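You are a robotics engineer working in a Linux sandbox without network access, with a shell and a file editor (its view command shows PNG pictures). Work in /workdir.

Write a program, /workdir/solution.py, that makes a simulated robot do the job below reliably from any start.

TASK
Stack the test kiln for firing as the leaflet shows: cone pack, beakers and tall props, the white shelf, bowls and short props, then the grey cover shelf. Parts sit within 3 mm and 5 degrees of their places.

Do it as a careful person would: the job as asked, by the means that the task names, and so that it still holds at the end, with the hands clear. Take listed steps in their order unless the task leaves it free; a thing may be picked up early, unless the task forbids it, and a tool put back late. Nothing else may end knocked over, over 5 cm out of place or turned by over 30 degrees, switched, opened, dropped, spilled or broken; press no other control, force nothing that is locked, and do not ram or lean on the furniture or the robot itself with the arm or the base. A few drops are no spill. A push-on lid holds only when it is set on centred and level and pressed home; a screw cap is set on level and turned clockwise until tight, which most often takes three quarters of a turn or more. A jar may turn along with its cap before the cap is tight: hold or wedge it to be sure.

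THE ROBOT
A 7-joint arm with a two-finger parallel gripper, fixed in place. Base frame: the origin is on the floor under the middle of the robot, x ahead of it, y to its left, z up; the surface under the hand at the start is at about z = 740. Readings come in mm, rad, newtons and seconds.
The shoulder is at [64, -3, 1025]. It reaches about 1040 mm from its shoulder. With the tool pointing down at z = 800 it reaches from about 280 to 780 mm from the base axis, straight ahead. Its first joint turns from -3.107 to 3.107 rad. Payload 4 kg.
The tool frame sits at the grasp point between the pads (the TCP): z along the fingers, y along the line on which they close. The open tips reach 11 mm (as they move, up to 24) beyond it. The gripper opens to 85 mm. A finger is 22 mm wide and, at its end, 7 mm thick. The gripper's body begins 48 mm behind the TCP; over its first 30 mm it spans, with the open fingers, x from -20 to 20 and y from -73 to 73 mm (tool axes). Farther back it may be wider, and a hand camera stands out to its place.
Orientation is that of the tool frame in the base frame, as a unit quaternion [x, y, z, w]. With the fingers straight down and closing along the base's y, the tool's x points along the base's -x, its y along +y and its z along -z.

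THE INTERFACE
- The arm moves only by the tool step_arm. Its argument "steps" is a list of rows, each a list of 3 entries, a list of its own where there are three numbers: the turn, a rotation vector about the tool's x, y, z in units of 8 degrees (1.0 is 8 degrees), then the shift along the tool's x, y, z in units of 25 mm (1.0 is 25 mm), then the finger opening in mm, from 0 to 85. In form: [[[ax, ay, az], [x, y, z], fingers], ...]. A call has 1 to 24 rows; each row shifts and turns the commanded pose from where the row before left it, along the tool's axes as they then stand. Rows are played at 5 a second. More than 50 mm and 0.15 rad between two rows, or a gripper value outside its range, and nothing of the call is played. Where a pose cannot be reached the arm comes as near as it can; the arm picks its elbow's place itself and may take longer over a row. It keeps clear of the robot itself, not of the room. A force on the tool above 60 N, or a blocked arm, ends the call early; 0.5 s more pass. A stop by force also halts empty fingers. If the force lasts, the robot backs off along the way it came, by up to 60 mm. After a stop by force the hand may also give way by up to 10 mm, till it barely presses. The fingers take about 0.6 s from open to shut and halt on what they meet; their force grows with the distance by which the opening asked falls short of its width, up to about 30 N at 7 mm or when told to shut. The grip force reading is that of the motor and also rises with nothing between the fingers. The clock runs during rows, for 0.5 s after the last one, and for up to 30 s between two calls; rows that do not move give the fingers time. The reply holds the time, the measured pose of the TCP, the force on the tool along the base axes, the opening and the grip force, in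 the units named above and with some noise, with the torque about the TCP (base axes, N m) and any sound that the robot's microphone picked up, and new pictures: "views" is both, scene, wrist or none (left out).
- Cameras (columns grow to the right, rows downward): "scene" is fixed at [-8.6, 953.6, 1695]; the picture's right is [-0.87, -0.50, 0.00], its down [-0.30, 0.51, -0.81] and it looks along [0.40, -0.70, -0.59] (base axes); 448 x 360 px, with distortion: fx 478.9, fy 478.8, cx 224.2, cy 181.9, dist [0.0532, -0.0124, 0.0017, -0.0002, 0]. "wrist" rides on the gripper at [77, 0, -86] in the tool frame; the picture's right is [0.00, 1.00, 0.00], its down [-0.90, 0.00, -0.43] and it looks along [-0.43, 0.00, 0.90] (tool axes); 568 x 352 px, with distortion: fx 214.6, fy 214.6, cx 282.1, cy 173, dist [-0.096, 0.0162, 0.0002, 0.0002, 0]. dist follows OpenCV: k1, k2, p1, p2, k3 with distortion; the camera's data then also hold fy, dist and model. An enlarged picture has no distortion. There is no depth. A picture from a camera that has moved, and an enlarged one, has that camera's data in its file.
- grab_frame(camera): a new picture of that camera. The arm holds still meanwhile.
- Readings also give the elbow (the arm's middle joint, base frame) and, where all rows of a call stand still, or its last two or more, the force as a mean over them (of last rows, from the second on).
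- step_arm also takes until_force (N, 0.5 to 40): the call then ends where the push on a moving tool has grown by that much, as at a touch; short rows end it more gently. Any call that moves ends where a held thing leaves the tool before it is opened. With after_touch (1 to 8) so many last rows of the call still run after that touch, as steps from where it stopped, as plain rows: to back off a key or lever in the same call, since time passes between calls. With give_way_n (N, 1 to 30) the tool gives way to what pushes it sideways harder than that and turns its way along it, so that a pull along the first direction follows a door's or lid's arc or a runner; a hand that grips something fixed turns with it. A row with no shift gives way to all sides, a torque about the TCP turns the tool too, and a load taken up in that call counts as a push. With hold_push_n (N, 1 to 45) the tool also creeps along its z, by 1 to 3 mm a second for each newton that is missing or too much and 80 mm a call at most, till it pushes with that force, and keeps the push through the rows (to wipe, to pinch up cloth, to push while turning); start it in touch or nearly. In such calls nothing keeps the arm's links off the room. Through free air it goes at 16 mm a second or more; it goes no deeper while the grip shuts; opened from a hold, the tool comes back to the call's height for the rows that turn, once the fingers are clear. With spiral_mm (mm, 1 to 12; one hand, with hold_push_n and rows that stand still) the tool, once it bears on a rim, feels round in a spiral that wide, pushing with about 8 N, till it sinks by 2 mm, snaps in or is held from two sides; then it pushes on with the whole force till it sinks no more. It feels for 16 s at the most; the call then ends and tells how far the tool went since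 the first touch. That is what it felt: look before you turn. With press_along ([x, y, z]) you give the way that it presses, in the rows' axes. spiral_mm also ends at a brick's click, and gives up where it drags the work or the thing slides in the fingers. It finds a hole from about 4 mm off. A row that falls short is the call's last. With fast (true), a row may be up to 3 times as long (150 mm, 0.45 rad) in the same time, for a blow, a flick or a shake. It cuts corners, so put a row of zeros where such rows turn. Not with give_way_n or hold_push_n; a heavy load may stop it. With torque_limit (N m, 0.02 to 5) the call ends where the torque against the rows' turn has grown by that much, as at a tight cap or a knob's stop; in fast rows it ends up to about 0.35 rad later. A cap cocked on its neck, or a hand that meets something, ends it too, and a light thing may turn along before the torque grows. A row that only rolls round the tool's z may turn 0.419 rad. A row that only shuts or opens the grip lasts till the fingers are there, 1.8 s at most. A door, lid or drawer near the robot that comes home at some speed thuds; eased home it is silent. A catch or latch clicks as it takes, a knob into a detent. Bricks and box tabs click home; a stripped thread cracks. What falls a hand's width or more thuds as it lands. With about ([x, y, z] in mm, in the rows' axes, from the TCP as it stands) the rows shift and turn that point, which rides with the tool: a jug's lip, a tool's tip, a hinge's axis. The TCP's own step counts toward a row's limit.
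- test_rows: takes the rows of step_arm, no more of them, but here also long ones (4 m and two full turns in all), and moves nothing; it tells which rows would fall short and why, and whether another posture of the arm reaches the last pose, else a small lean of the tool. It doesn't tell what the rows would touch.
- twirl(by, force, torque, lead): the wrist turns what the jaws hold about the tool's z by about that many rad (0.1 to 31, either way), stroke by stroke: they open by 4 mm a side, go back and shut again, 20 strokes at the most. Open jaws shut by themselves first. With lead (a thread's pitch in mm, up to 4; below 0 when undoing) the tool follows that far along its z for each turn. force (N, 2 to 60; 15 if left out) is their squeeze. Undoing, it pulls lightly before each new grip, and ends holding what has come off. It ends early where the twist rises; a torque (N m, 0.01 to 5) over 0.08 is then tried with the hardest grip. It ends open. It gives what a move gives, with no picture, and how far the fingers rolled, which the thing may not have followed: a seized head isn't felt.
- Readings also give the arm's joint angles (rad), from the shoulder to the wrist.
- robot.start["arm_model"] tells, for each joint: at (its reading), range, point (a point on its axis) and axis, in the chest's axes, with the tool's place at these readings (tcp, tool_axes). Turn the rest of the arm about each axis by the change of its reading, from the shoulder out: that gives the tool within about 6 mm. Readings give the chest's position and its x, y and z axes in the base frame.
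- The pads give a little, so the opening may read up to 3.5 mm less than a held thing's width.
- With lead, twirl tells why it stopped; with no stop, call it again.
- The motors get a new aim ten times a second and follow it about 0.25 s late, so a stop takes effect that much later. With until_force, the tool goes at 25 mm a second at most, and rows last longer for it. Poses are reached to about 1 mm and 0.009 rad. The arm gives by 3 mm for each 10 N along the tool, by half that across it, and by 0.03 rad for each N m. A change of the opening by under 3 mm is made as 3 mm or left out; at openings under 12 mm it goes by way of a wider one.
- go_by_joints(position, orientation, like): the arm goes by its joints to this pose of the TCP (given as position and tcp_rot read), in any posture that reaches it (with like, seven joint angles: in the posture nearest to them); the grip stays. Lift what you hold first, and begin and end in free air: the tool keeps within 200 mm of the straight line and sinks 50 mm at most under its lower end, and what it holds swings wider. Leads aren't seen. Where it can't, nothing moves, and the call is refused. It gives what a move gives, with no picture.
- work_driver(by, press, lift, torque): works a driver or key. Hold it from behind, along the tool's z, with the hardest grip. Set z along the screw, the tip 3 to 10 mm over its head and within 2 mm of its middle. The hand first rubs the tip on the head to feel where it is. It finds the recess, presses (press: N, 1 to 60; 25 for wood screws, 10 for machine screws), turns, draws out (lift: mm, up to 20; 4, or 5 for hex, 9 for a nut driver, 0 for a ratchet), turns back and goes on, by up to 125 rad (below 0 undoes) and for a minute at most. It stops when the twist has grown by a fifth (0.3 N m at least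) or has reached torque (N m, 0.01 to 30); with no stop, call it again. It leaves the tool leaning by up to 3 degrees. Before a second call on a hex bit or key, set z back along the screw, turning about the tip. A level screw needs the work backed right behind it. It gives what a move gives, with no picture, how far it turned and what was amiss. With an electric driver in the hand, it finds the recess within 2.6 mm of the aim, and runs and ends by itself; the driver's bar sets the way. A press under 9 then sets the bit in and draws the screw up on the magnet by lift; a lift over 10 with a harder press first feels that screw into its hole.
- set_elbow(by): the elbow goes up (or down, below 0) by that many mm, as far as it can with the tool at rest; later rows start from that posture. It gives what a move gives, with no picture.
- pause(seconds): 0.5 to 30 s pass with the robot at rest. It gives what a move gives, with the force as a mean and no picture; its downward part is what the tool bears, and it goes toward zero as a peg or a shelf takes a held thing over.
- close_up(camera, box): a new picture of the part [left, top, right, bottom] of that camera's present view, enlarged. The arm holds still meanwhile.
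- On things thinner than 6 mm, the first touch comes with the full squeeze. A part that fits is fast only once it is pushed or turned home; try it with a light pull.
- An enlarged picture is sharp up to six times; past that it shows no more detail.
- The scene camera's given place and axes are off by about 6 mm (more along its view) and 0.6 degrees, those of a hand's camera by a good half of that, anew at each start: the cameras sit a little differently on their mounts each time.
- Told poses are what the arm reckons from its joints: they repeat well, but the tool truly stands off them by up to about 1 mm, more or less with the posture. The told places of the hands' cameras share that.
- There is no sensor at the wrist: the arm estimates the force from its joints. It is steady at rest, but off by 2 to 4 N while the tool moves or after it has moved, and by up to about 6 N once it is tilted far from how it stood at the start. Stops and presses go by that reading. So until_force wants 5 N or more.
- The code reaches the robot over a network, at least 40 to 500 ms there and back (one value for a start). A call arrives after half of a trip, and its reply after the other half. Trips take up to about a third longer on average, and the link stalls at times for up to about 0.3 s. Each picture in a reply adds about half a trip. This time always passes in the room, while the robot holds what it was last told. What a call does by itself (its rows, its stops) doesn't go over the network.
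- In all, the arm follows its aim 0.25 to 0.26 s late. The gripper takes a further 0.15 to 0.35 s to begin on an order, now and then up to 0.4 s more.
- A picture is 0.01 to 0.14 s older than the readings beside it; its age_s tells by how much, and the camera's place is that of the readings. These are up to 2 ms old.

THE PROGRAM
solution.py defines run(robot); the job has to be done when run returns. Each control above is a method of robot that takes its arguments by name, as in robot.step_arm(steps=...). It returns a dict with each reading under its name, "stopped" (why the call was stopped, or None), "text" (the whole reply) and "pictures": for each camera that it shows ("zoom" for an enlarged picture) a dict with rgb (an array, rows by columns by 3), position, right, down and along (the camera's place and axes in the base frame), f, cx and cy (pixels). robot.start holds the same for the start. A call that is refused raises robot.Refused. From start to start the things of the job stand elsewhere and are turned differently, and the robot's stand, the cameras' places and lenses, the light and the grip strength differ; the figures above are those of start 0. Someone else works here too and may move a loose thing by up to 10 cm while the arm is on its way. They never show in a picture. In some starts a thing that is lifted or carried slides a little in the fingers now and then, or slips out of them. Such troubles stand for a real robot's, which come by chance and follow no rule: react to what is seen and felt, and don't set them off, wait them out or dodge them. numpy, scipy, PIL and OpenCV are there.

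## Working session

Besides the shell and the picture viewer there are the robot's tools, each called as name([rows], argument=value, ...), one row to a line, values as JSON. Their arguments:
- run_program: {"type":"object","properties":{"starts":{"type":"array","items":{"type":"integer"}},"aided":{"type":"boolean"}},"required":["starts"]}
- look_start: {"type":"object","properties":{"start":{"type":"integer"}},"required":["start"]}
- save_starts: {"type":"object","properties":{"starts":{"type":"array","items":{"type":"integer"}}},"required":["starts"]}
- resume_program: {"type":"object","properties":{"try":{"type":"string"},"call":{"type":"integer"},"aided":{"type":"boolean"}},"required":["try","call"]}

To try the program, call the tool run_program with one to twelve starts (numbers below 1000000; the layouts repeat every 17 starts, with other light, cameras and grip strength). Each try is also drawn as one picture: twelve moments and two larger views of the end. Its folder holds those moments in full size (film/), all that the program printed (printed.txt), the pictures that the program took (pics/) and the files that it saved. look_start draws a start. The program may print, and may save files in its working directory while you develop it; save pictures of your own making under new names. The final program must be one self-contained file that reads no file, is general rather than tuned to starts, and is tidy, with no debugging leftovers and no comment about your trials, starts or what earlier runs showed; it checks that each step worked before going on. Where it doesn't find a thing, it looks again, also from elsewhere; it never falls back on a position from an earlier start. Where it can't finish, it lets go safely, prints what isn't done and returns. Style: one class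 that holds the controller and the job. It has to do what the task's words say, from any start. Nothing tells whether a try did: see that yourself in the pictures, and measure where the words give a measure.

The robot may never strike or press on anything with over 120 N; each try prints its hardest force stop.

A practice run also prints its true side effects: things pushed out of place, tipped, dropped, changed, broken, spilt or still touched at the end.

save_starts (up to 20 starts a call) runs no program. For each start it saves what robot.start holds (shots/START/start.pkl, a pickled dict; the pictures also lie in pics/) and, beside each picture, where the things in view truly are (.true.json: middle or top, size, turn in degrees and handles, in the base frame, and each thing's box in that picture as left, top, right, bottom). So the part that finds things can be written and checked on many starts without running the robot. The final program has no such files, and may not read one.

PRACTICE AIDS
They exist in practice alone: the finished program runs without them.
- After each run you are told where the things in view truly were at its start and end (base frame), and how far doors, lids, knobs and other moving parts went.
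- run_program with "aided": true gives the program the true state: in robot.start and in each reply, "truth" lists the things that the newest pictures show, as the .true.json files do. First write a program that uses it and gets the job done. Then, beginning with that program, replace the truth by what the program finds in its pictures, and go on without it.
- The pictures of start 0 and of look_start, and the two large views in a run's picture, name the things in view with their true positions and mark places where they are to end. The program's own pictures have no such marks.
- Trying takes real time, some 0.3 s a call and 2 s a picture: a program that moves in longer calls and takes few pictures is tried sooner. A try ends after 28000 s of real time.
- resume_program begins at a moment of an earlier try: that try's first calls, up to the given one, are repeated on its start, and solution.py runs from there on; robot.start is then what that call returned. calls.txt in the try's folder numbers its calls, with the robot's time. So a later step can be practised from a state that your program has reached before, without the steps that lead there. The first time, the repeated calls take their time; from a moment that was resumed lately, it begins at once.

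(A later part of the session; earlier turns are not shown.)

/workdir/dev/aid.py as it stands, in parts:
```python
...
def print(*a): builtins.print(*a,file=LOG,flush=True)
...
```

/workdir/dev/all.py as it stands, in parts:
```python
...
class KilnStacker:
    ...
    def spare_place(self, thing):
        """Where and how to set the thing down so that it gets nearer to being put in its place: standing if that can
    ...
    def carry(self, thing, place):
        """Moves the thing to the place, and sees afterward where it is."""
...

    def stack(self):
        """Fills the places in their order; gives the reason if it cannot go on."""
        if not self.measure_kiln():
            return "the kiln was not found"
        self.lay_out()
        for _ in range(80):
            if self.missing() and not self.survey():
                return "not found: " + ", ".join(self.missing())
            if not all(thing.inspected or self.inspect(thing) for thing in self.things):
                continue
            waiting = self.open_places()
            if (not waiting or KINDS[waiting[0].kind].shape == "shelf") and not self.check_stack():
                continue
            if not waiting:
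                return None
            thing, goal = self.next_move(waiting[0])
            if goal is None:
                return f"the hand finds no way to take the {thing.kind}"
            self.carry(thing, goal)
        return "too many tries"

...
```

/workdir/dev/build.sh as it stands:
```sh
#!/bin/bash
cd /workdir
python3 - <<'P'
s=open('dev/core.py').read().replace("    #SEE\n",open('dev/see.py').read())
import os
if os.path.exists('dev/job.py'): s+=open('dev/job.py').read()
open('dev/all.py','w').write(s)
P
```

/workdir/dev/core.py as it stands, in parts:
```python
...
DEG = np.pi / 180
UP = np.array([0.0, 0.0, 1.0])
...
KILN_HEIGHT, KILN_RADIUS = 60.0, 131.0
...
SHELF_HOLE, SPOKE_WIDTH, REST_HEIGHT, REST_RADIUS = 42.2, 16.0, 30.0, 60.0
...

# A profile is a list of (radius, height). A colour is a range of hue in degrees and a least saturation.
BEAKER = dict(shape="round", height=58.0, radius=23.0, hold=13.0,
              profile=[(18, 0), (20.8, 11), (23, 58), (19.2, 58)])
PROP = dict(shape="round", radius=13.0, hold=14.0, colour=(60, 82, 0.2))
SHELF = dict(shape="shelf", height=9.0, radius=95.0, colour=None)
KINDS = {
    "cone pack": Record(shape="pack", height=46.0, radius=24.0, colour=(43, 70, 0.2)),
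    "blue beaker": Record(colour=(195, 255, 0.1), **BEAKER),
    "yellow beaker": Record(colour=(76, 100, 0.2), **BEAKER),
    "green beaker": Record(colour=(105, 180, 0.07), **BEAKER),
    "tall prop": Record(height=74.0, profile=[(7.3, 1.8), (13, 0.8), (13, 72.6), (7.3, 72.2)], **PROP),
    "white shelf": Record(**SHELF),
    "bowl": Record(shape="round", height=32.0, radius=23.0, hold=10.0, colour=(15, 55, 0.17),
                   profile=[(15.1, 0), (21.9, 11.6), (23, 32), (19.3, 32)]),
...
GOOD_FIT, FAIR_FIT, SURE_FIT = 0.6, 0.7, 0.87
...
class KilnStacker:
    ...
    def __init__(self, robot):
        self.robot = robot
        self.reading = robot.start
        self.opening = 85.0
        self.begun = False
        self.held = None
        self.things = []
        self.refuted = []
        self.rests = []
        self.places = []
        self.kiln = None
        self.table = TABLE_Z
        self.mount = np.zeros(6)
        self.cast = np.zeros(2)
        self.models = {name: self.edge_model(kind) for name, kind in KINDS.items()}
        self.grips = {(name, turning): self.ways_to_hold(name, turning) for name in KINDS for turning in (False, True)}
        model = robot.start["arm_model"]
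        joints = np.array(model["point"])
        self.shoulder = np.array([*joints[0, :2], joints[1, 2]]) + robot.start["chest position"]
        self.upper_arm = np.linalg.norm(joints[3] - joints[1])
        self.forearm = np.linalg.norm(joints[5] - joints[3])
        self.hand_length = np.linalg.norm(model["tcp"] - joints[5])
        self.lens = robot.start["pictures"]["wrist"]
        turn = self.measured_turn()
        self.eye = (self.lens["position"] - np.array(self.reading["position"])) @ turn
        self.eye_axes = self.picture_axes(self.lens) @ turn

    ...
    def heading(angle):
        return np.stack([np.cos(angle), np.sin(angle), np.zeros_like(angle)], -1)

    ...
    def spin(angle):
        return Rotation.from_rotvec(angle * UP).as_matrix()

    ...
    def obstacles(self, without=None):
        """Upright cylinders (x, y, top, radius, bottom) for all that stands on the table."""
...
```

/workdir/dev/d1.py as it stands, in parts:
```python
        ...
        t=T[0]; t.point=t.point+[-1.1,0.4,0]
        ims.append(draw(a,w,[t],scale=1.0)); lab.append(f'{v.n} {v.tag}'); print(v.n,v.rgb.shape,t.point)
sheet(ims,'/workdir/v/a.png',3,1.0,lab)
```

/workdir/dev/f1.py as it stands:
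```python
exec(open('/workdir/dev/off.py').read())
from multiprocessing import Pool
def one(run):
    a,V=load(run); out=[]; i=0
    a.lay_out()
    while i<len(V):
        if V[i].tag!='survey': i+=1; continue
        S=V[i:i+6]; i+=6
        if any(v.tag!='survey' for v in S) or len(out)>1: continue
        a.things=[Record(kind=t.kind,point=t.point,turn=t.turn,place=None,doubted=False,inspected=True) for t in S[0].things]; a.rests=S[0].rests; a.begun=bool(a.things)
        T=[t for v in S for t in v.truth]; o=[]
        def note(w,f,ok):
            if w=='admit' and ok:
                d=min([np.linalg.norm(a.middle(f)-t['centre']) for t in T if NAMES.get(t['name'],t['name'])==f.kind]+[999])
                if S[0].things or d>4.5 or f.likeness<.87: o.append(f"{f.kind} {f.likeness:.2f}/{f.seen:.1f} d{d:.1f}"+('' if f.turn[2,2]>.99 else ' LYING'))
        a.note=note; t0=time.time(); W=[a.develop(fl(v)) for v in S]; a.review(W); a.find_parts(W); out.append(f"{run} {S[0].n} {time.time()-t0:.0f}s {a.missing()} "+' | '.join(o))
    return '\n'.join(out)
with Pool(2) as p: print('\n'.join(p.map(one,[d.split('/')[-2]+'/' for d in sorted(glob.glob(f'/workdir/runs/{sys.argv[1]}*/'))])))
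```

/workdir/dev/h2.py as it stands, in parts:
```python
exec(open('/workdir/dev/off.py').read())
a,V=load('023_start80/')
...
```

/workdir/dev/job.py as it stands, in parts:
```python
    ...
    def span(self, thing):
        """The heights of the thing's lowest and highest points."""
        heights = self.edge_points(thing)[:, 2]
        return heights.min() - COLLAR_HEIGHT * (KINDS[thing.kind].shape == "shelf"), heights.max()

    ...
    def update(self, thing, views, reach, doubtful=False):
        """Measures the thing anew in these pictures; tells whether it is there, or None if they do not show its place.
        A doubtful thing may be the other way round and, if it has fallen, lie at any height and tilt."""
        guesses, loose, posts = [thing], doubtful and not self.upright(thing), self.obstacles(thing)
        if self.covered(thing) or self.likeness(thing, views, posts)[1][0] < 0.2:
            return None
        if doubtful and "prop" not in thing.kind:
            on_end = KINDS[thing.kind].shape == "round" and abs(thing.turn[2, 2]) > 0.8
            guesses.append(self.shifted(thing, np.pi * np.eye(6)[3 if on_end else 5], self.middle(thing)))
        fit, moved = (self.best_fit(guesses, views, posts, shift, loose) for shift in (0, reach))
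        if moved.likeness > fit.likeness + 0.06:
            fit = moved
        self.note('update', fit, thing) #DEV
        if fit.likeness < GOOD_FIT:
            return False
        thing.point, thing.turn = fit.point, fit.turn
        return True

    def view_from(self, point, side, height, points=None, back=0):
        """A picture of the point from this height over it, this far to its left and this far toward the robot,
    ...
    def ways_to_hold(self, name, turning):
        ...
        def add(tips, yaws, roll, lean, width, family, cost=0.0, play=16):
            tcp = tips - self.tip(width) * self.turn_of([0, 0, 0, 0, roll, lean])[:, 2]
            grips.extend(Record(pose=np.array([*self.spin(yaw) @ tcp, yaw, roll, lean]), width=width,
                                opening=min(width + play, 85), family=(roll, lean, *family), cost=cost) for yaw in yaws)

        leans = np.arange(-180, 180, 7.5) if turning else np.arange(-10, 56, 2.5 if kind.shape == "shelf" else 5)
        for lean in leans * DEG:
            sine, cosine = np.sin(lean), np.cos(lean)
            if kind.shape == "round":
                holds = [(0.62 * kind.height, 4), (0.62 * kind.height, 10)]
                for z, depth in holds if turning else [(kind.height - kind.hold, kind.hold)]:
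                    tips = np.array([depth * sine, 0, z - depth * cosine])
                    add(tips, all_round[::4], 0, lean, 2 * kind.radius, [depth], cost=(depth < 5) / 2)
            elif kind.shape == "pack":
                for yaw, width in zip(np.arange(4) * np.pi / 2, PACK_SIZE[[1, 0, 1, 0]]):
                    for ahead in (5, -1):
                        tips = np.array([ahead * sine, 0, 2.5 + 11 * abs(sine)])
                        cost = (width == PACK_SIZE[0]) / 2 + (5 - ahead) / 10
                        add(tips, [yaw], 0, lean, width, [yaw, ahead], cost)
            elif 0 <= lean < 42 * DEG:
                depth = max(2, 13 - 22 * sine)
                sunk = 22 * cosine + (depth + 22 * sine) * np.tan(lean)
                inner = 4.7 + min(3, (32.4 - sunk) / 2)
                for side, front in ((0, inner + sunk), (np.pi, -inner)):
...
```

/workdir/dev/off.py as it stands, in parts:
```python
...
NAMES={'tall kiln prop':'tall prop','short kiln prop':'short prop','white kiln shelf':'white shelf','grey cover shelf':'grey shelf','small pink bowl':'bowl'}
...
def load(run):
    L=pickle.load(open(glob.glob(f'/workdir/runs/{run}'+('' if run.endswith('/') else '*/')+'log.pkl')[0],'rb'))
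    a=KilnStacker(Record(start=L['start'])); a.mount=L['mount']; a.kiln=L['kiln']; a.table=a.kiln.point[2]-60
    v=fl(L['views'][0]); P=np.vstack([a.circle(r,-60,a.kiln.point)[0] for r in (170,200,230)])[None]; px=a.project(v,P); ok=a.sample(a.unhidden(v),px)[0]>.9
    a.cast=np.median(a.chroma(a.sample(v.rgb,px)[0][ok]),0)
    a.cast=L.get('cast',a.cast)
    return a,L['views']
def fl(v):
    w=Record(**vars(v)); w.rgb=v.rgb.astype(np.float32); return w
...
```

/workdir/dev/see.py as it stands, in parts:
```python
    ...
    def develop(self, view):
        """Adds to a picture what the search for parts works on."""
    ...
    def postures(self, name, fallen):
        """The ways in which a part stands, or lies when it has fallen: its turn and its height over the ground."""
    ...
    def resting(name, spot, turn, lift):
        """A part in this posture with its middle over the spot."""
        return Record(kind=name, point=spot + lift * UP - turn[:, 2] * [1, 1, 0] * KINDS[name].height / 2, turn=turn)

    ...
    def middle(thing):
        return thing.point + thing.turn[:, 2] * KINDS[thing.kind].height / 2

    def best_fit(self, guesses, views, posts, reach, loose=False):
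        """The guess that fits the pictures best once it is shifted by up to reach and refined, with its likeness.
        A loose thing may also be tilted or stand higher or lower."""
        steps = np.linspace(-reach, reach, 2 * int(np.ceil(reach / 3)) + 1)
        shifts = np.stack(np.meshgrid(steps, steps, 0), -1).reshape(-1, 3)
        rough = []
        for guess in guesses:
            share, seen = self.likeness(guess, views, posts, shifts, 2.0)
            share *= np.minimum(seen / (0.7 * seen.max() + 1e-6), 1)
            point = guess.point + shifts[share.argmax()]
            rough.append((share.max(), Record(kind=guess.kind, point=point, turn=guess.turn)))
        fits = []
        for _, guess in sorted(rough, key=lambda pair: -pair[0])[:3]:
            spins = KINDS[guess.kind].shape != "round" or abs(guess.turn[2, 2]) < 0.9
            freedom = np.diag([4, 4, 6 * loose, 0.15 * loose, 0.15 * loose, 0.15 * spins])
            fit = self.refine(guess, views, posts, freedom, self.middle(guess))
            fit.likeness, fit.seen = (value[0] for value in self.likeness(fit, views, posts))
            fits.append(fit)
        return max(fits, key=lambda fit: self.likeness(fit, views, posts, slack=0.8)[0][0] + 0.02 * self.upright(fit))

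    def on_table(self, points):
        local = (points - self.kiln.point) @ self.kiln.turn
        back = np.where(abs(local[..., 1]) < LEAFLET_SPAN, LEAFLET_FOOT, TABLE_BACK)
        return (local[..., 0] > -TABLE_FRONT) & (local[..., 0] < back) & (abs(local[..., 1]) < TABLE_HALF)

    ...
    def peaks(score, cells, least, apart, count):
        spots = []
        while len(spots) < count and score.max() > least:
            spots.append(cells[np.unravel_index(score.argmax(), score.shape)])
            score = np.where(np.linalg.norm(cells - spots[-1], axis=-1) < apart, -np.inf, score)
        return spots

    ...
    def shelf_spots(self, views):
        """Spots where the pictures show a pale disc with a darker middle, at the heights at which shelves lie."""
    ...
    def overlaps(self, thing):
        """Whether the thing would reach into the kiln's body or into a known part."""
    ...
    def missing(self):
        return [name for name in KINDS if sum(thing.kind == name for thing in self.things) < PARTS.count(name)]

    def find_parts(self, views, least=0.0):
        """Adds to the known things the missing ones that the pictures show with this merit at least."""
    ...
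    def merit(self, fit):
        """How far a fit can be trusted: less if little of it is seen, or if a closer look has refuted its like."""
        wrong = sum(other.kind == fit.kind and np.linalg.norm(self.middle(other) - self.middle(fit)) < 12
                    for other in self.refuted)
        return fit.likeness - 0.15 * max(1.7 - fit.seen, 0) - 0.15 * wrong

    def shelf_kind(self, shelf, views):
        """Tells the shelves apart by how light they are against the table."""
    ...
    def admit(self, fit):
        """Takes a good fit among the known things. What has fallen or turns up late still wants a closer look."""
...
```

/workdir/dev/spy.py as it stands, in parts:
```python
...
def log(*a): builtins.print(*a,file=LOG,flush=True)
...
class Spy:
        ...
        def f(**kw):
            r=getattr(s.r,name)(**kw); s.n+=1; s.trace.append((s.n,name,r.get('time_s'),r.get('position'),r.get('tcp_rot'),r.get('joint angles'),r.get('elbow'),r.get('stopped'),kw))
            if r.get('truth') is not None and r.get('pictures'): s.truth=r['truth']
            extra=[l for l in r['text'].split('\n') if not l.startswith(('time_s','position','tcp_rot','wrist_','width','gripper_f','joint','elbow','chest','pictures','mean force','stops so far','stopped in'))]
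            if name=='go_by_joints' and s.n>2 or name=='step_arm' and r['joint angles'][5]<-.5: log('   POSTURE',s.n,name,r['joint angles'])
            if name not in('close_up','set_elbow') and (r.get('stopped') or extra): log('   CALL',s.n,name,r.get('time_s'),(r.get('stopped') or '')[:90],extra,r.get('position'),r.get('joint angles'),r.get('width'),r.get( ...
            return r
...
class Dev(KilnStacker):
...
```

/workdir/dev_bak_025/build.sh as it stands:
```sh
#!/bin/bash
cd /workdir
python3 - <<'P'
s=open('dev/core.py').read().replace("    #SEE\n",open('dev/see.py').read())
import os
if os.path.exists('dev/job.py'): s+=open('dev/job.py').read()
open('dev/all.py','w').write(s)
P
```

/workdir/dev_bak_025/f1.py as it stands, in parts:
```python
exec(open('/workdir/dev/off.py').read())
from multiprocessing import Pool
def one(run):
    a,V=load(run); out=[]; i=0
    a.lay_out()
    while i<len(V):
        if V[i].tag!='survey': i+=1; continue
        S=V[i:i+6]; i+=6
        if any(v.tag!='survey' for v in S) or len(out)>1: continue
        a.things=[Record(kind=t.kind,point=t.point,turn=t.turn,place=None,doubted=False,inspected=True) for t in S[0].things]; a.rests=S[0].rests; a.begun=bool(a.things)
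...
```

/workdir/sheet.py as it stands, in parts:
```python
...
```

View /workdir/v/a.png

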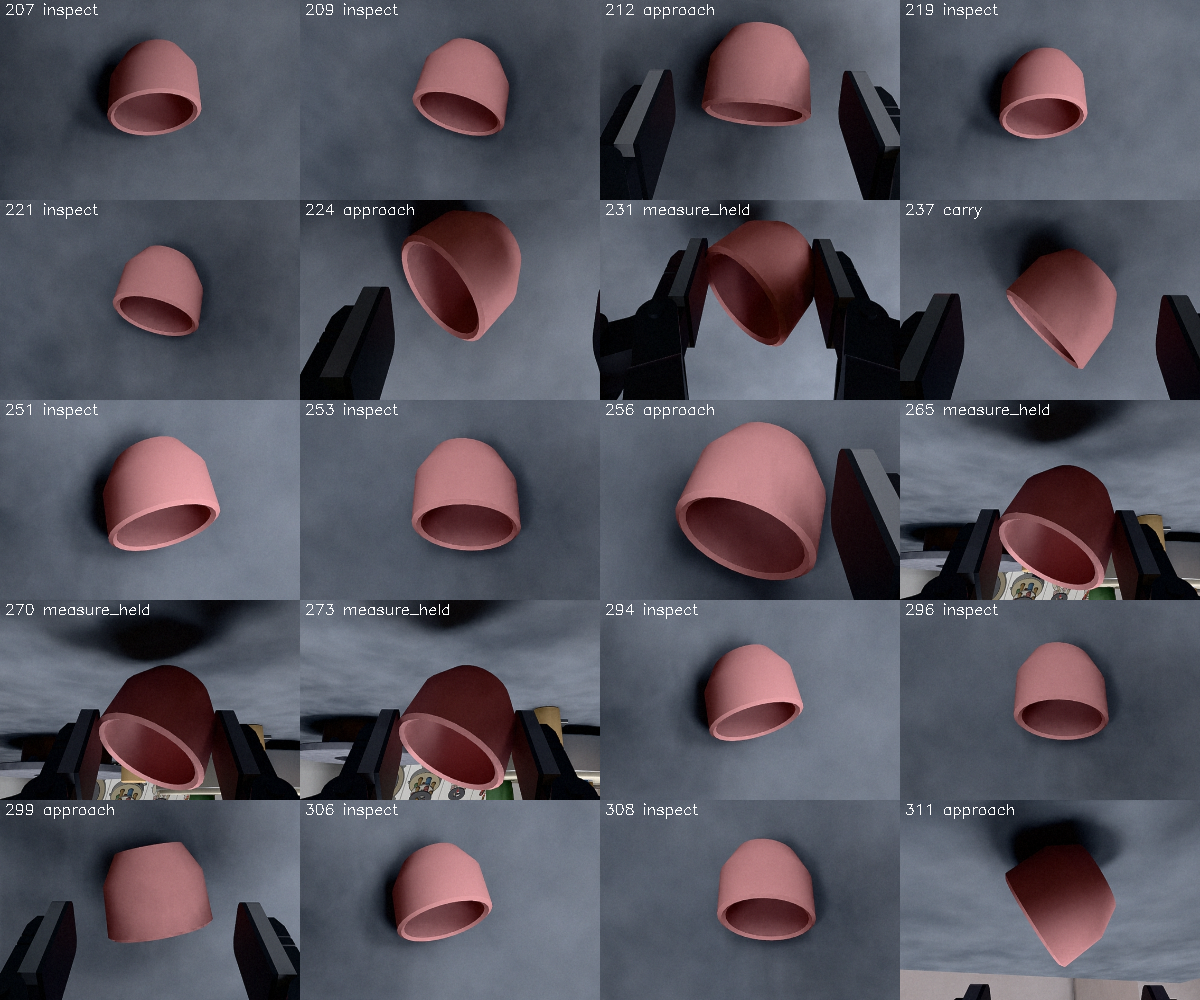

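```bash
cd /workdir; for f in runs/*/log.txt; do if grep -q "left the tool" $f; then echo "$f: $(grep -B12 'left the tool' $f | grep CARRY | tail -1 | cut -c1-90) $(grep 'left the tool' $f | cut -c1-50 | head -2 | tr '\n' ' ')"; fi; done; ls runs | wc -l; python3 - <<'E'
exec(open('/workdir/dev/off.py').read())
ims=[]
for run in ('026_start91/','026_start101/'):
    a,V=load(run)
    W=[v for v in V if v.tag=='survey'][6:12]
    print([ (t['centre'],t['tilt'],t['yaw']) for t in W[0].truth+W[4].truth if 'grey' in t['name']])
    for v in [W[0],W[1],W[4],W[5]]:
        i=cv2.resize(v.rgb[...,::-1],(600,372)).copy(); cv2.putText(i,f'{v.n} {v.tag}',(4,14),0,.5,(255,255,255),1); ims.append(i)
cv2.imwrite('v/a.png',np.vstack([np.hstack(ims[k:k+2]) for k in range(0,len(ims),2)]))
E
```

```text
runs/012_start13/log.txt:     call 289 step_arm 417.1 stopped in row 5: the h 
runs/015_start27/log.txt: 63 t=130.1 CARRY yellow beaker [478.7  76.5 740.6] tilt 0 yaw 0 -> [ 672.3 -223.1  800.6]     CALL 71 step_arm 146.2 stopped in row 7: the he 
runs/017_start53/log.txt: 93 t=187.5 CARRY tall prop [603.  365.1 740.6] tilt 0 yaw 0 -> [715.9 119.  800.6] tilt 0    CALL 101 step_arm 202.8 stopped in row 5: the h 
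runs/018_start62/log.txt: 48 t=99.9 CARRY blue beaker [570.4  44.5 739.6] tilt 0 yaw 0 -> [ 576.3 -180.4  799.6] til    CALL 56 step_arm 113.3 stopped in row 8: the he 
runs/023_start80/log.txt: 34 t=65.8 CARRY short prop [794.7  33.6 740.1] tilt 0 yaw 0 -> [557.9 417.8 740.1] tilt 0    CALL 42 step_arm 80.3 stopped in row 7: the hel 
runs/026_start90/log.txt: 178 t=350.2 CARRY tall prop [652.1 -65.1 755. ] tilt 93 yaw 92 -> [458.6 -71.9 753. ] tilt    CALL 186 step_arm 365.7 stopped in row 5: the h 
109
[([704.0, -32.0, 827.0], 65, -123.0), ([704.0, -32.0, 827.0], 65, -123.0)]
[([715.0, -62.0, 791.0], 14, -91.0), ([715.0, -62.0, 791.0], 14, -91.0)]
```

View /workdir/v/a.png

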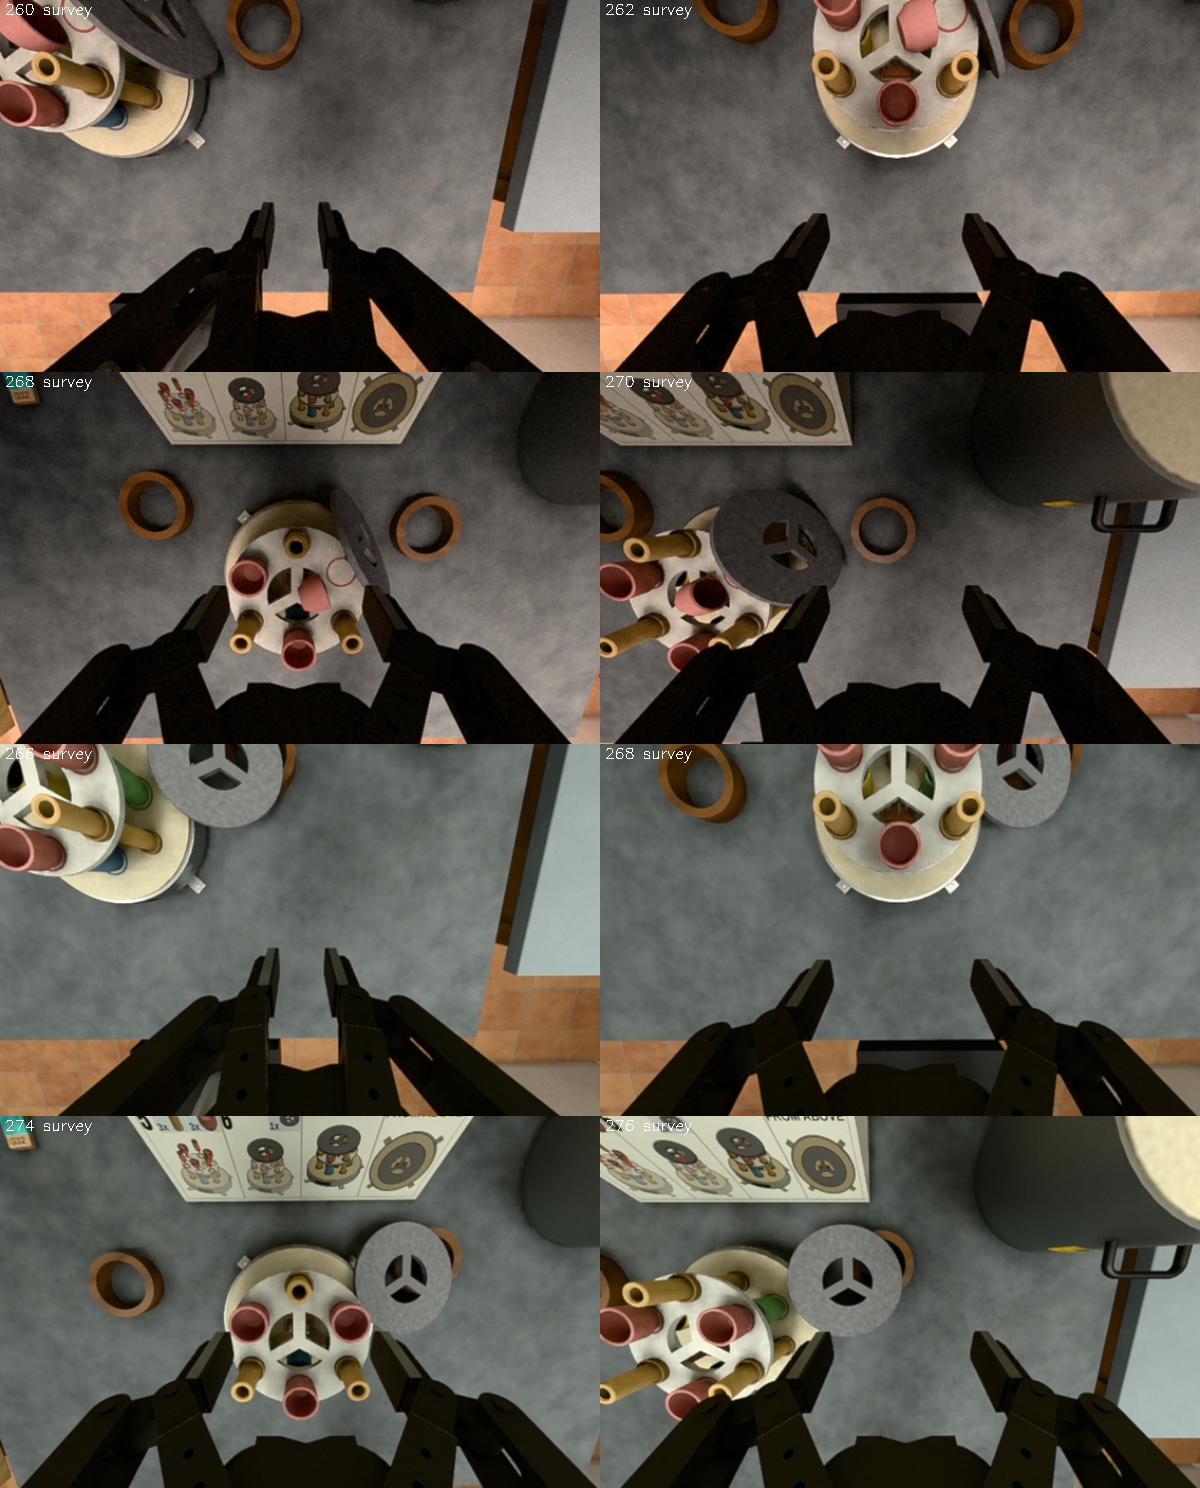

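```bash
cd /workdir; grep -B8 "left the tool" runs/012_start13/log.txt | cut -c1-150 | tail -9; grep -n "def find_parts" -A22 dev/see.py; grep -n "def shelf_spots" -A14 dev/see.py
```

```text
short prop [413. 422. 740.] take [50.  0. -0.] put [10.  0. -0.]
   truth off lifted [-0.37  0.88 -0.1 ] tilt 0 yaw 109.0
   truth off above  [0.55 0.95 0.5 ] tilt 0 yaw 69.0
  set      n=273 t=397.3 w=25.9 F=[0.9, -2.9, 0.1] J3=0.075 err=[ 0.03 -0.49  0.52 -0.01  0.12 -0.1 ]
   truth off set sh [ 0.43 -0.19  1.15] tilt 0 yaw 69.0
   truth off after  [ 0.43 -0.19  0.15] tilt 0 yaw 70.0
short prop [531. -80. 740.] take [-11.   0.  -0.] put [20.  0. -0.]
   truth off lifted [ 0.36  0.49 -0.2 ] tilt 0 yaw -152.0
   call 289 step_arm 417.1 stopped in row 5: the held thing left the tool; the commanded pose is now the measured one ['stopped in row 5: the held thi
305:    def find_parts(self, views, least=0.0):
306-        """Adds to the known things the missing ones that the pictures show with this merit at least."""
307-        if any(KINDS[name].shape == "shelf" for name in self.missing()):
308-            for spot in self.shelf_spots(views):
309-                guesses = [self.resting("white shelf", spot, *way) for way in self.postures("white shelf", False)]
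310-                fit = self.best_fit(guesses, views, self.obstacles(), 9)
311-                if fit.likeness < GOOD_FIT:
312-                    fit = self.best_fit([fit], views, self.obstacles(), 9, loose=True)
313-                fit.kind = self.shelf_kind(fit, views)
314-                self.admit(fit)
315-        for fit in self.candidates(views, fallen=False):
316-            if self.merit(fit) > SURE_FIT:
317-                self.admit(fit)
318-        for postures in [(False, True)] if self.begun else [(False,), (True,)]:
319-            fits = [fit for fallen in postures for fit in self.candidates(views, fallen)]
320-            for fit in sorted(fits, key=self.merit, reverse=True):
321-                if self.merit(fit) > least:
322-                    self.admit(fit)
323-
324-    def candidates(self, views, fallen):
325-        """Fits of a standing or a fallen part at each spot that has the colour of a missing one."""
326-        for colour in dict.fromkeys(KINDS[name].colour for name in self.missing() if KINDS[name].colour):
327-            names = [name for name in KINDS if KINDS[name].colour == colour]
281:    def shelf_spots(self, views):
282-        """Spots where the pictures show a pale disc with a darker middle, at the heights at which shelves lie."""
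283-        spots, images = [], [view.tone.mean(-1) for view in views]
284-        for z in (self.table + REST_HEIGHT, self.kiln.point[2] + 100):
285-            light, seen, cells = self.plans(views, images, z + 9, self.kiln.point, [TABLE_FRONT, TABLE_HALF], 3.0)
286-            light = np.where(seen > 0.5, light, np.median(light[seen > 0.5]))
287-            hole, inner, outer, beyond = (self.ring_mean(light, *radii, 3.0)
288-                                          for radii in ((18, 38), (47, 62), (78, 90), (100, 112)))
289-            score = np.minimum(inner - hole, 2 * (outer - beyond)) * self.on_table(cells)
290-            spots += [spot - 9 * UP for spot in self.peaks(score, cells, 0.08, 100, 3)]
291-        return spots
292-
293-    def overlaps(self, thing):
294-        """Whether the thing would reach into the kiln's body or into a known part."""
295-        points = self.edge_points(thing) - self.kiln.point
```

```bash
cd /workdir; python3 - <<'E'
def edit(path, pairs):
    s=open(path).read()
    for a,b in pairs:
        assert s.count(a)==1,(path,s.count(a),a)
        s=s.replace(a,b)
    open(path,'w').write(s)
edit('dev/see.py',[
('''    def shelf_spots(self, views):
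        """Spots where the pictures show a pale disc with a darker middle, at the heights at which shelves lie."""
        spots, images = [], [view.tone.mean(-1) for view in views]
        for z in (self.table + REST_HEIGHT, self.kiln.point[2] + 100):
''','''    def shelf_spots(self, views, heights):
        """Spots at these heights over the table where the pictures show a pale disc with a darker middle."""
        scores, grids, images = [], [], [view.tone.mean(-1) for view in views]
        for z in self.table + np.array(heights):
'''),
('''            score = np.minimum(inner - hole, 2 * (outer - beyond)) * self.on_table(cells)
            spots += [spot - 9 * UP for spot in self.peaks(score, cells, 0.08, 100, 3)]
        return spots
''','''            scores.append(np.minimum(inner - hole, 2 * (outer - beyond)) * self.on_table(cells))
            grids.append(cells - 9 * UP)
        return self.peaks(np.array(scores), np.array(grids), 0.08, 100, 3)

    def find_shelves(self, views):
        """Looks for missing shelves where they lie level, on a rest or on props, and then at any height and tilt."""
        level = [turn for turn, _ in self.postures("white shelf", False)]
        tilted = [Rotation.from_rotvec(tilt * DEG * axis).as_matrix() @ turn for turn in level
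                  for tilt in (12, 25) for axis in self.heading(np.arange(0, 360, 45) * DEG)]
        rounds = [([REST_HEIGHT], level), ([KILN_HEIGHT + 100], level), (range(10, 130, 10), level + tilted)]
        for heights, turns in rounds:
            if not any(KINDS[name].shape == "shelf" for name in self.missing()):
                return
            for spot in self.shelf_spots(views, heights):
                if any(np.linalg.norm(thing.point - spot) < 40 and KINDS[thing.kind].shape == "shelf"
                       for thing in self.things):
                    continue
                guesses = [Record(kind="white shelf", point=spot, turn=turn) for turn in turns]
                fit = self.best_fit(guesses, views, self.obstacles(), 9, loose=turns is not level)
                if fit.likeness < GOOD_FIT or turns is not level:
                    fit = self.best_fit([fit], views, self.obstacles(), 9, loose=True)
                fit.kind = self.shelf_kind(fit, views)
                self.admit(fit)
'''),
('''        if any(KINDS[name].shape == "shelf" for name in self.missing()):
            for spot in self.shelf_spots(views):
                guesses = [self.resting("white shelf", spot, *way) for way in self.postures("white shelf", False)]
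                fit = self.best_fit(guesses, views, self.obstacles(), 9)
                if fit.likeness < GOOD_FIT:
                    fit = self.best_fit([fit], views, self.obstacles(), 9, loose=True)
                fit.kind = self.shelf_kind(fit, views)
                self.admit(fit)
''','''        self.find_shelves(views)
'''),
('''        if kind.shape == "round":
            (low_radius, low), (high_radius, high) = kind.profile[1:3]
            tipped = Rotation.from_euler("y", np.pi / 2 - np.arctan2(high_radius - low_radius, high - low)).as_matrix()
        else:
            tipped = Rotation.from_euler("x", np.pi / 2).as_matrix()
        lift = -(self.models[name][:, :3] @ tipped[2]).min()
        lying = [(self.spin(yaw) @ tipped, lift) for yaw in yaws]
''','''        tips, lying = [Rotation.from_euler("x", np.pi / 2).as_matrix()], []
        if kind.shape == "round":
            walls = [np.subtract(kind.profile[wall + 1], kind.profile[wall]) for wall in kind.lies_on]
            tips = [Rotation.from_euler("y", np.arctan2(rise, flare)).as_matrix() for flare, rise in walls]
        for tipped in tips:
            lift = -(self.models[name][:, :3] @ tipped[2]).min()
            lying += [(self.spin(yaw) @ tipped, lift) for yaw in yaws]
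'''),
])
edit('dev/core.py',[
('''# A profile is a list of (radius, height). A colour is a range of hue in degrees and a least saturation.
BEAKER = dict(shape="round", height=58.0, radius=23.0, hold=13.0,
''','''# A profile is a list of (radius, height); a fallen part lies on one of its stretches.
# A colour is a range of hue in degrees and a least saturation.
BEAKER = dict(shape="round", height=58.0, radius=23.0, hold=13.0, lies_on=[1],
'''),
('''hold=14.0, colour=(60, 82, 0.2))''','''hold=14.0, lies_on=[1], colour=(60, 82, 0.2))'''),
('''hold=10.0, colour=(15, 55, 0.17),''','''hold=10.0, lies_on=[1, 0], colour=(15, 55, 0.17),'''),
])
edit('dev/job.py',[
('''        if moved.likeness > fit.likeness + 0.06:
            fit = moved
''','''        if moved.likeness > fit.likeness + 0.06:
            fit = moved
        if doubtful and fit.likeness < SURE_FIT and KINDS[thing.kind].shape != "shelf":
            spot = np.array([*self.middle(thing)[:2], self.span(thing)[0]])
            ways = self.postures(thing.kind, False) + self.postures(thing.kind, True)
            other = self.best_fit([self.resting(thing.kind, spot, *way) for way in ways], views, posts, reach)
            if other.likeness > fit.likeness + 0.06:
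                fit = other
'''),
])
E
dev/build.sh; cat > dev/h3.py <<'E'
exec(open('/workdir/dev/off.py').read())
def setup(a,v):
    a.things=[Record(kind=t.kind,point=t.point,turn=t.turn,place=None,doubted=False,inspected=True) for t in v.things]; a.rests=list(v.rests); a.begun=True
tilt=lambda t:np.degrees(np.arccos(np.clip(t.turn[2,2],-1,1)))
def note(w,f,b):
    if w in('admit','update'): print('  ',w,b is True,f.kind,a.middle(f),round(tilt(f)),f'{f.likeness:.2f}/{f.seen:.1f}')
for arg in sys.argv[1:]:
    run,n=arg.split(':'); a,V=load(run+'/'); a.note=note
    S=[v for v in V if v.n>=int(n)]; tag=S[0].tag; S=S[:6 if tag=='survey' else 2]; setup(a,S[0]); print(run,tag,a.missing())
    W=[a.develop(fl(v)) for v in S]; t0=time.time()
    if tag=='inspect':
        c=W[0].eye; t=[t for t in a.things if t.kind=='bowl' and t.point[2]<790][0]; a.update(t,W,9,True); print([(t['centre'],t['tilt']) for t in S[0].truth if 'bowl' in t['name']])
    else:
        miss=a.missing(); a.find_parts(W); print({(t['name'],tuple(t['centre']),t['tilt']) for v in S for t in v.truth if NAMES.get(t['name'],t['name']) in miss},a.missing())
    print(time.time()-t0)
E
python3 dev/h3.py 026_start101:266 026_start91:260 026_start96:195 026_start96:207 026_start96:219 026_start96:306
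```

```text
026_start101 survey ['grey shelf']
   admit False grey shelf [714.17 -61.05 778.37] 3 0.62/3.6
   admit False grey shelf [ 866.   -520.52  773.77] 0 0.00/0.0
   admit False grey shelf [650.94 175.13 773.77] 0 0.65/0.7
   admit False grey shelf [ 803.57 -354.92  903.45] 4 0.24/0.4
   admit False grey shelf [593.48 140.49 904.2 ] 1 0.42/2.6
   admit False grey shelf [ 644.41 -413.64  905.42] 3 0.24/1.3
   admit True grey shelf [715.45 -63.25 793.01] 13 0.92/3.8
   admit False grey shelf [ 765.97 -479.51  866.67] 31 0.46/0.2
   admit False grey shelf [ 483.67 -499.89  833.01] 28 0.44/1.1
{('grey cover shelf', (715.0, -62.0, 791.0), 14)} []
23.546314001083374
026_start91 survey ['grey shelf']
   admit False grey shelf [617.76  37.01 775.5 ] 13 0.45/0.3
   admit False grey shelf [ 890.89 -543.49  774.61] 0 0.00/0.0
   admit False grey shelf [ 256.3  -301.82  777.2 ] 2 0.16/0.6
   admit False grey shelf [759.18  92.38 903.78] 1 0.50/2.7
   admit False white shelf [ 634.05 -491.83  905.87] 2 0.26/1.4
   admit False grey shelf [ 467.95 -469.56  901.56] 2 0.23/1.0
   admit False grey shelf [ 771.07 -538.69  870.06] 28 0.40/0.2
   admit False grey shelf [902.85 652.77 838.11] 25 0.56/0.7
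   admit False grey shelf [ 486.01 -544.76  839.78] 29 0.48/1.1
{('grey cover shelf', (704.0, -32.0, 827.0), 65)} ['grey shelf']
15.070299625396729
026_start96 survey ['bowl']
   admit True bowl [ 587.77 -597.05  756.1 ] 0 0.90/3.0
{('small pink bowl', (572.0, -180.0, 899.0), 0), ('small pink bowl', (676.0, -120.0, 899.0), 0), ('small pink bowl', (591.0, -602.0, 761.0), 60)} []
0.17833614349365234
026_start96 inspect []
   update False bowl [ 589.98 -600.77  761.26] 60 0.89/2.0
[([676.0, -120.0, 899.0], 0), ([591.0, -602.0, 761.0], 60), ([572.0, -180.0, 899.0], 0)]
0.22023940086364746
026_start96 inspect []
   update False bowl [ 589.72 -600.83  761.26] 60 0.88/2.0
[([676.0, -120.0, 899.0], 0), ([591.0, -602.0, 761.0], 60), ([572.0, -180.0, 899.0], 0)]
0.21590733528137207
026_start96 inspect []
   update False bowl [ 421.09 -537.31  761.26] 60 0.84/2.0
[([676.0, -120.0, 899.0], 0), ([422.0, -538.0, 761.0], 62), ([572.0, -180.0, 899.0], 0)]
0.23007655143737793
```

```bash
cd /workdir; python3 - <<'E'
p='dev/see.py'; s=open(p).read()
a=s.index('    def find_shelves(self, views):'); b=s.index('    def overlaps(self, thing):')
s=s[:a]+'''    def find_shelves(self, views):
        """Looks for missing shelves where they lie level, on a rest or on props, and then at any height and tilt."""
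        level = [turn for turn, _ in self.postures("white shelf", False)]
        tilted = [Rotation.from_rotvec(tilt * DEG * axis).as_matrix() @ turn for turn in level
                  for tilt in (12, 25) for axis in self.heading(np.arange(0, 360, 45) * DEG)]
        fits = []
        for heights, turns in ([REST_HEIGHT], level), ([KILN_HEIGHT + 100], level), (range(10, 130, 10), level + tilted):
            if not any(KINDS[name].shape == "shelf" for name in self.missing()):
                return
            for spot in self.shelf_spots(views, heights):
                guesses = [Record(kind="white shelf", point=spot, turn=turn) for turn in turns]
                fit = self.best_fit(guesses, views, self.obstacles(), 9, loose=turns is not level)
                if fit.likeness < GOOD_FIT or turns is not level:
                    fit = self.best_fit([fit], views, self.obstacles(), 9, loose=True)
                fit.kind = self.shelf_kind(fit, views)
                if self.merit(fit) > 0.8:
                    self.admit(fit)
                elif self.merit(fit) > GOOD_FIT:
                    fits.append(fit)
        for fit in sorted(fits, key=self.merit, reverse=True):
            self.admit(fit)

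'''+s[b:]
s=s.replace('''        fits = []
        for heights, turns in ([REST_HEIGHT], level), ([KILN_HEIGHT + 100], level), (range(10, 130, 10), level + tilted):
''','''        rounds = [([REST_HEIGHT], level), ([KILN_HEIGHT + 100], level), (range(10, 130, 10), level + tilted)]
        fits = []
        for heights, turns in rounds:
''')
open(p,'w').write(s)
E
dev/build.sh; python3 dev/h3.py 026_start101:266; python3 dev/f1.py 023 | cut -c1-200; grep -h "admit True.*shelf" runs/02[36]*/log.txt | awk '{print $NF}' | sort | head -12
```

```text
026_start101 survey ['grey shelf']
   admit True grey shelf [715.45 -63.25 793.01] 13 0.92/3.8
   admit False grey shelf [714.17 -61.05 778.37] 3 0.62/3.6
{('grey cover shelf', (715.0, -62.0, 791.0), 14)} []
23.44731092453003
023_start67/ 20 4s [] 
023_start79/ 20 9s [] cone pack 0.73/2.9 d0.8
023_start79/ 120 2s [] green beaker 0.92/3.0 d1.0 | tall prop 0.98/3.0 d1.5
023_start80/ 20 4s [] 
023_start80/ 46 7s [] short prop 0.96/3.0 d2.1 LYING
023_start81/ 20 8s [] grey shelf 0.95/4.5 d4.5 | cone pack 0.84/3.0 d2.3
023_start82/ 20 3s [] grey shelf 0.95/3.6 d4.7
023_start82/ 120 2s [] yellow beaker 0.93/3.0 d2.6 | tall prop 0.98/3.0 d2.4
023_start83/ 20 11s [] cone pack 0.84/2.2 d0.3
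023_start83/ 100 4s [] blue beaker 0.77/3.0 d1.1
023_start84/ 20 3s [] grey shelf 0.96/4.2 d4.5
023_start85/ 21 3s [] 
023_start86/ 20 11s [] cone pack 0.86/2.9 d1.2
023_start87/ 20 11s [] cone pack 0.82/2.9 d0.6
023_start88/ 20 5s [] 
023_start89/ 20 11s [] cone pack 0.85/3.0 d0.8
0.95/3.6
0.95/3.6
0.95/3.6
0.95/3.7
0.95/3.7
0.95/3.7
0.95/3.8
0.95/3.8
0.95/3.8
0.95/3.8
0.95/4.1
0.95/4.2
```

```bash
cd /workdir; python3 - <<'E'
def edit(path, pairs):
    s=open(path).read()
    for a,b in pairs:
        assert s.count(a)==1,(path,s.count(a),a)
        s=s.replace(a,b)
    open(path,'w').write(s)
edit('dev/job.py',[
('''    def stack(self):
''','''    def look_under_shelf(self):
        """Moves a shelf that a lost part may have rolled under; tells whether there was one left to move."""
        for thing in self.things:
            if KINDS[thing.kind].shape == "shelf" and thing.place is None and thing.kind not in self.looked_under:
                self.looked_under.append(thing.kind)
                spare = self.spare_place(thing)
                if spare:
                    self.carry(thing, spare)
                    return True
        return False

    def stack(self):
'''),
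('''                return "not found: " + ", ".join(self.missing())
''','''                if self.begun and self.look_under_shelf():
                    continue
                return "not found: " + ", ".join(self.missing())
'''),
])
edit('dev/core.py',[('''        self.refuted = []
''','''        self.refuted = []
        self.looked_under = []
''')])
E
dev/build.sh; cat > dev/mkres.py <<'E'
import sys,pickle
from types import SimpleNamespace as Record
L=pickle.load(open(f'/workdir/runs/{sys.argv[1]}/log.pkl','rb')); v=[v for v in L['views'] if v.n<=int(sys.argv[2])][-1]
open('/workdir/solution.py','w').write(open('/workdir/dev/all.py').read()+open('/workdir/dev/spy.py').read()+f'''
def _mk(s):
    s.mount=np.array({L['mount'].tolist()}); s.kiln=Record(point=np.array({L['kiln'].point.tolist()}),turn=np.array({L['kiln'].turn.tolist()})); s.cast=np.array({L['cast'].tolist()}); s.table=s.kiln.point[2]-60; s.rests={[tuple(map(float,r)) for r in v.rests]}; s.begun=True
    s.things=[Record(kind=k,point=np.array(p),turn=np.array(t),place=None,doubted=False,inspected=True) for k,p,t in {[(t.kind,t.point.tolist(),t.turn.tolist()) for t in v.things]}]
    return True
Dev.measure_kiln=_mk
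''')
print([t.kind for t in v.things])
E
python3 dev/mkres.py 026_start90 250
```

```text
['white shelf', 'grey shelf', 'blue beaker', 'yellow beaker', 'green beaker', 'short prop', 'short prop', 'tall prop', 'short prop', 'tall prop', 'bowl', 'bowl', 'bowl', 'cone pack']
```

resume_program(try="026_start90", call=250, aided=true)

```text
start 90: the program ran to its end; ended at 1000 s after 203 calls; force stops 1, the hardest at 77 N; side effects: none; picture: runs/027_start90/film.png
truly, at the start (base frame, mm): tall kiln prop middle [550.0, -136.0, 777.0], turned 180.0 degrees; tall kiln prop middle [679.0, 110.0, 777.0], turned 173.0 degrees; tall kiln prop middle [537.0, 102.0, 777.0], turned -40.0 degrees; short kiln prop middle [574.0, -522.0, 765.0], turned 104.0 degrees; short kiln prop middle [836.0, -341.0, 765.0], turned -22.0 degrees; short kiln prop middle [532.0, -679.0, 765.0], turned -142.0 degrees; white kiln shelf middle [765.0, -15.0, 774.0], turned -90.0 degrees; grey cover shelf middle [765.0, -545.0, 771.0], turned -90.0 degrees; blue beaker middle [418.0, -28.0, 769.0], turned 106.0 degrees; small pink bowl middle [520.0, -460.0, 756.0], turned -4.0 degrees; green beaker middle [623.0, 19.0, 769.0], turned -126.0 degrees; small pink bowl middle [477.0, -204.0, 756.0], turned 34.0 degrees; yellow beaker middle [541.0, -57.0, 769.0], turned -85.0 degrees; small pink bowl middle [349.0, -337.0, 756.0], turned 101.0 degrees; cone pack middle [353.0, -477.0, 763.0], turned 109.0 degrees
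truly, at the end (base frame, mm): tall kiln prop middle [717.0, -280.0, 837.0], turned -151.0 degrees; tall kiln prop middle [694.0, -29.0, 753.0], turned 6.0 degrees; tall kiln prop middle [537.0, 102.0, 777.0], turned -40.0 degrees; short kiln prop middle [574.0, -522.0, 765.0], turned 104.0 degrees; short kiln prop middle [335.0, -588.0, 765.0], turned -81.0 degrees; short kiln prop middle [532.0, -679.0, 765.0], turned -142.0 degrees; white kiln shelf middle [763.0, -14.0, 774.0], turned -90.0 degrees; grey cover shelf middle [764.0, -547.0, 771.0], turned -89.0 degrees; blue beaker middle [577.0, -279.0, 829.0], turned 77.0 degrees; small pink bowl middle [520.0, -460.0, 756.0], turned -4.0 degrees; green beaker middle [673.0, -335.0, 829.0], turned -155.0 degrees; small pink bowl middle [477.0, -204.0, 756.0], turned 34.0 degrees; yellow beaker middle [673.0, -224.0, 829.0], turned -45.0 degrees; small pink bowl middle [349.0, -337.0, 756.0], turned 101.0 degrees; cone pack middle [641.0, -279.0, 823.0], turned -90.0 degrees
Not finished: not found: tall prop, white shelf. Not in place: tall prop, tall prop, white shelf, bowl, bowl, bowl, short prop, short prop, short prop, grey shelf.
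```

```bash
cd /workdir; grep -v "update survey\|update search\|admit False" runs/027_start90/log.txt | cut -c1-260
```

```text
31 t=539.2 CARRY white shelf [764.5 -16.1 770. ] tilt 0 yaw -0 -> [707.6  56.7 747. ] tilt 0
  34 update approach white shelf like 0.92/0.6 moved [0.2 0.2 0. ] turned [0.  0.  0.8] | fit-true [-0.3 -0.9  0.5] tilt 0 yaw -90.0
  37 shut w=16.1 hand [ 0.4 -0.2  5. ] F=[-1.6, 2.6, -1.2]
  41 held measure_held white shelf like 0.88/0.0 moved [-0.1 -1.  -0.9] turned [-0.1 -1.1  0.7] | fit-true [-1.  -0.8 -1.1] tilt 0 yaw -90.0
   CALL 42 step_arm 563.7 stopped in row 5: the force on the tool changed by as much as was asked; the commanded pos [] [725.7, 57.8, 791.1] [-0.133, 1.122, -0.595, 0.962, 0.604, 1.134, -0.407] 16.1 [-2.2, 0.6, -1.6]
  42 down off [ 0.4  0.3 21.6] F=[-2.2, 0.6, -1.6] hand [-0.6 -0.1  4. ] J3=-0.595
  44 held measure_held white shelf like 0.88/0.0 moved [ 0.2 -0.7 -0.9] turned [-1.3 -1.4  0.1] | fit-true [ 0.  -1.4 -1.3] tilt 2 yaw -91.0
   CALL 45 step_arm 569.4 stopped in row 10: the force on the tool changed by as much as was asked; the commanded po [] [726.1, 58.0, 791.6] [-0.134, 1.141, -0.595, 0.906, 0.562, 1.182, -0.368] 16.1 [-2.9, 0.1, -0.6]
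  45 down off [ 0.3  0.5 21.7] F=[-2.9, 0.1, -0.6] hand [-1.   1.4  2.3] J3=-0.595
  47 held measure_held white shelf like 0.89/0.0 moved [ 0.2 -0.  -0.1] turned [-0.1 -1.  -0. ] | fit-true [-0.2 -2.2 -0.9] tilt 1 yaw -91.0
   CALL 48 step_arm 575.0 stopped in row 10: the force on the tool changed by as much as was asked; the commanded po [] [725.8, 58.1, 790.8] [-0.126, 1.148, -0.581, 0.883, 0.543, 1.201, -0.353] 16.5 [-3.9, 0.5, 1.3]
  48 down off [-0.2  0.6 21.1] F=[-3.9, 0.5, 1.3] hand [-1.   1.5  1.5] J3=-0.581
114 t=746.4 CARRY grey shelf [ 764.9 -545.   770. ] tilt 0 yaw -0 -> [764.7 -15.9 770. ] tilt 0
  117 update approach grey shelf like 0.90/0.7 moved [-0.6 -0.2  0. ] turned [ 0.   0.  -0.1] | fit-true [-0.7 -0.1 -0. ] tilt 0 yaw -90.0
   CALL 120 step_arm 779.6 stopped in row 2: the force on the tool passed its limit at 77 N (the readings are from af [] [749.3, -522.1, 795.8] [-0.525, 1.283, 0.096, 0.599, 0.304, 0.738, -0.695] 15.6 [-3.2, -0.5, 4.1]
  120 shut w=15.6 hand [-60.2  -0.1  35.4] F=[-3.2, -0.5, 4.1]
  125 held measure_held grey shelf like 0.30/0.0 moved [ -1.7   0.6 -29.7] turned [ 0.6  1.6 -0.3] | fit-true [  6.1  -3.7 -56.4] tilt 28 yaw -63.0
   CALL 126 step_arm 792.3 stopped in row 8: the force on the tool changed by as much as was asked; the commanded pos [] [741.0, -2.7, 804.6] [0.344, 0.892, 0.314, 1.552, 0.56, 0.276, -1.23] 15.6 [-2.5, -1.0, 0.0]
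  126 down off [ 0.3 -0.3  8.9] F=[-2.5, -1.0, 0.0] hand [-29.7   0.4  35.6] J3=0.314
  128 held measure_held grey shelf like 0.25/0.0 moved [ -1.6   0.2 -39.8] turned [ 1.4  3.5 -0.5] | fit-true [  6.1  -4.2 -64.2] tilt 13 yaw -60.0
   CALL 129 step_arm 797.8 stopped in row 10: the force on the tool changed by as much as was asked; the commanded po [] [741.4, -2.3, 804.6] [0.332, 0.89, 0.3, 1.543, 0.543, 0.291, -1.206] 15.6 [-1.5, 0.9, -0.3]
  129 down off [0.5 0.2 8.6] F=[-1.5, 0.9, -0.3] hand [-29.8   0.4  34.9] J3=0.3
  131 held measure_held grey shelf like 0.25/0.0 moved [ -1.4  -0.1 -39.4] turned [ 1.   3.2 -0.6] | fit-true [  6.   -3.8 -64. ] tilt 13 yaw -60.0
   CALL 132 step_arm 803.5 stopped in row 10: the force on the tool changed by as much as was asked; the commanded po [] [741.3, -2.0, 804.7] [0.344, 0.894, 0.318, 1.548, 0.532, 0.281, -1.203] 15.6 [-3.6, 0.9, 0.0]
  132 down off [0.5 0.5 8.8] F=[-3.6, 0.9, 0.0] hand [-29.7   0.4  35.2] J3=0.318
  153 admit True grey shelf [ 764.1 -546.9  770. ] tilt 0 yaw 2 like 0.95/3.5
   POSTURE 202 go_by_joints [-0.405, 0.372, 0.18, 0.967, -0.072, 1.805, 0.056]
real 456 cpu 185 kiln [ 639.8 -280.9  800. ]
```

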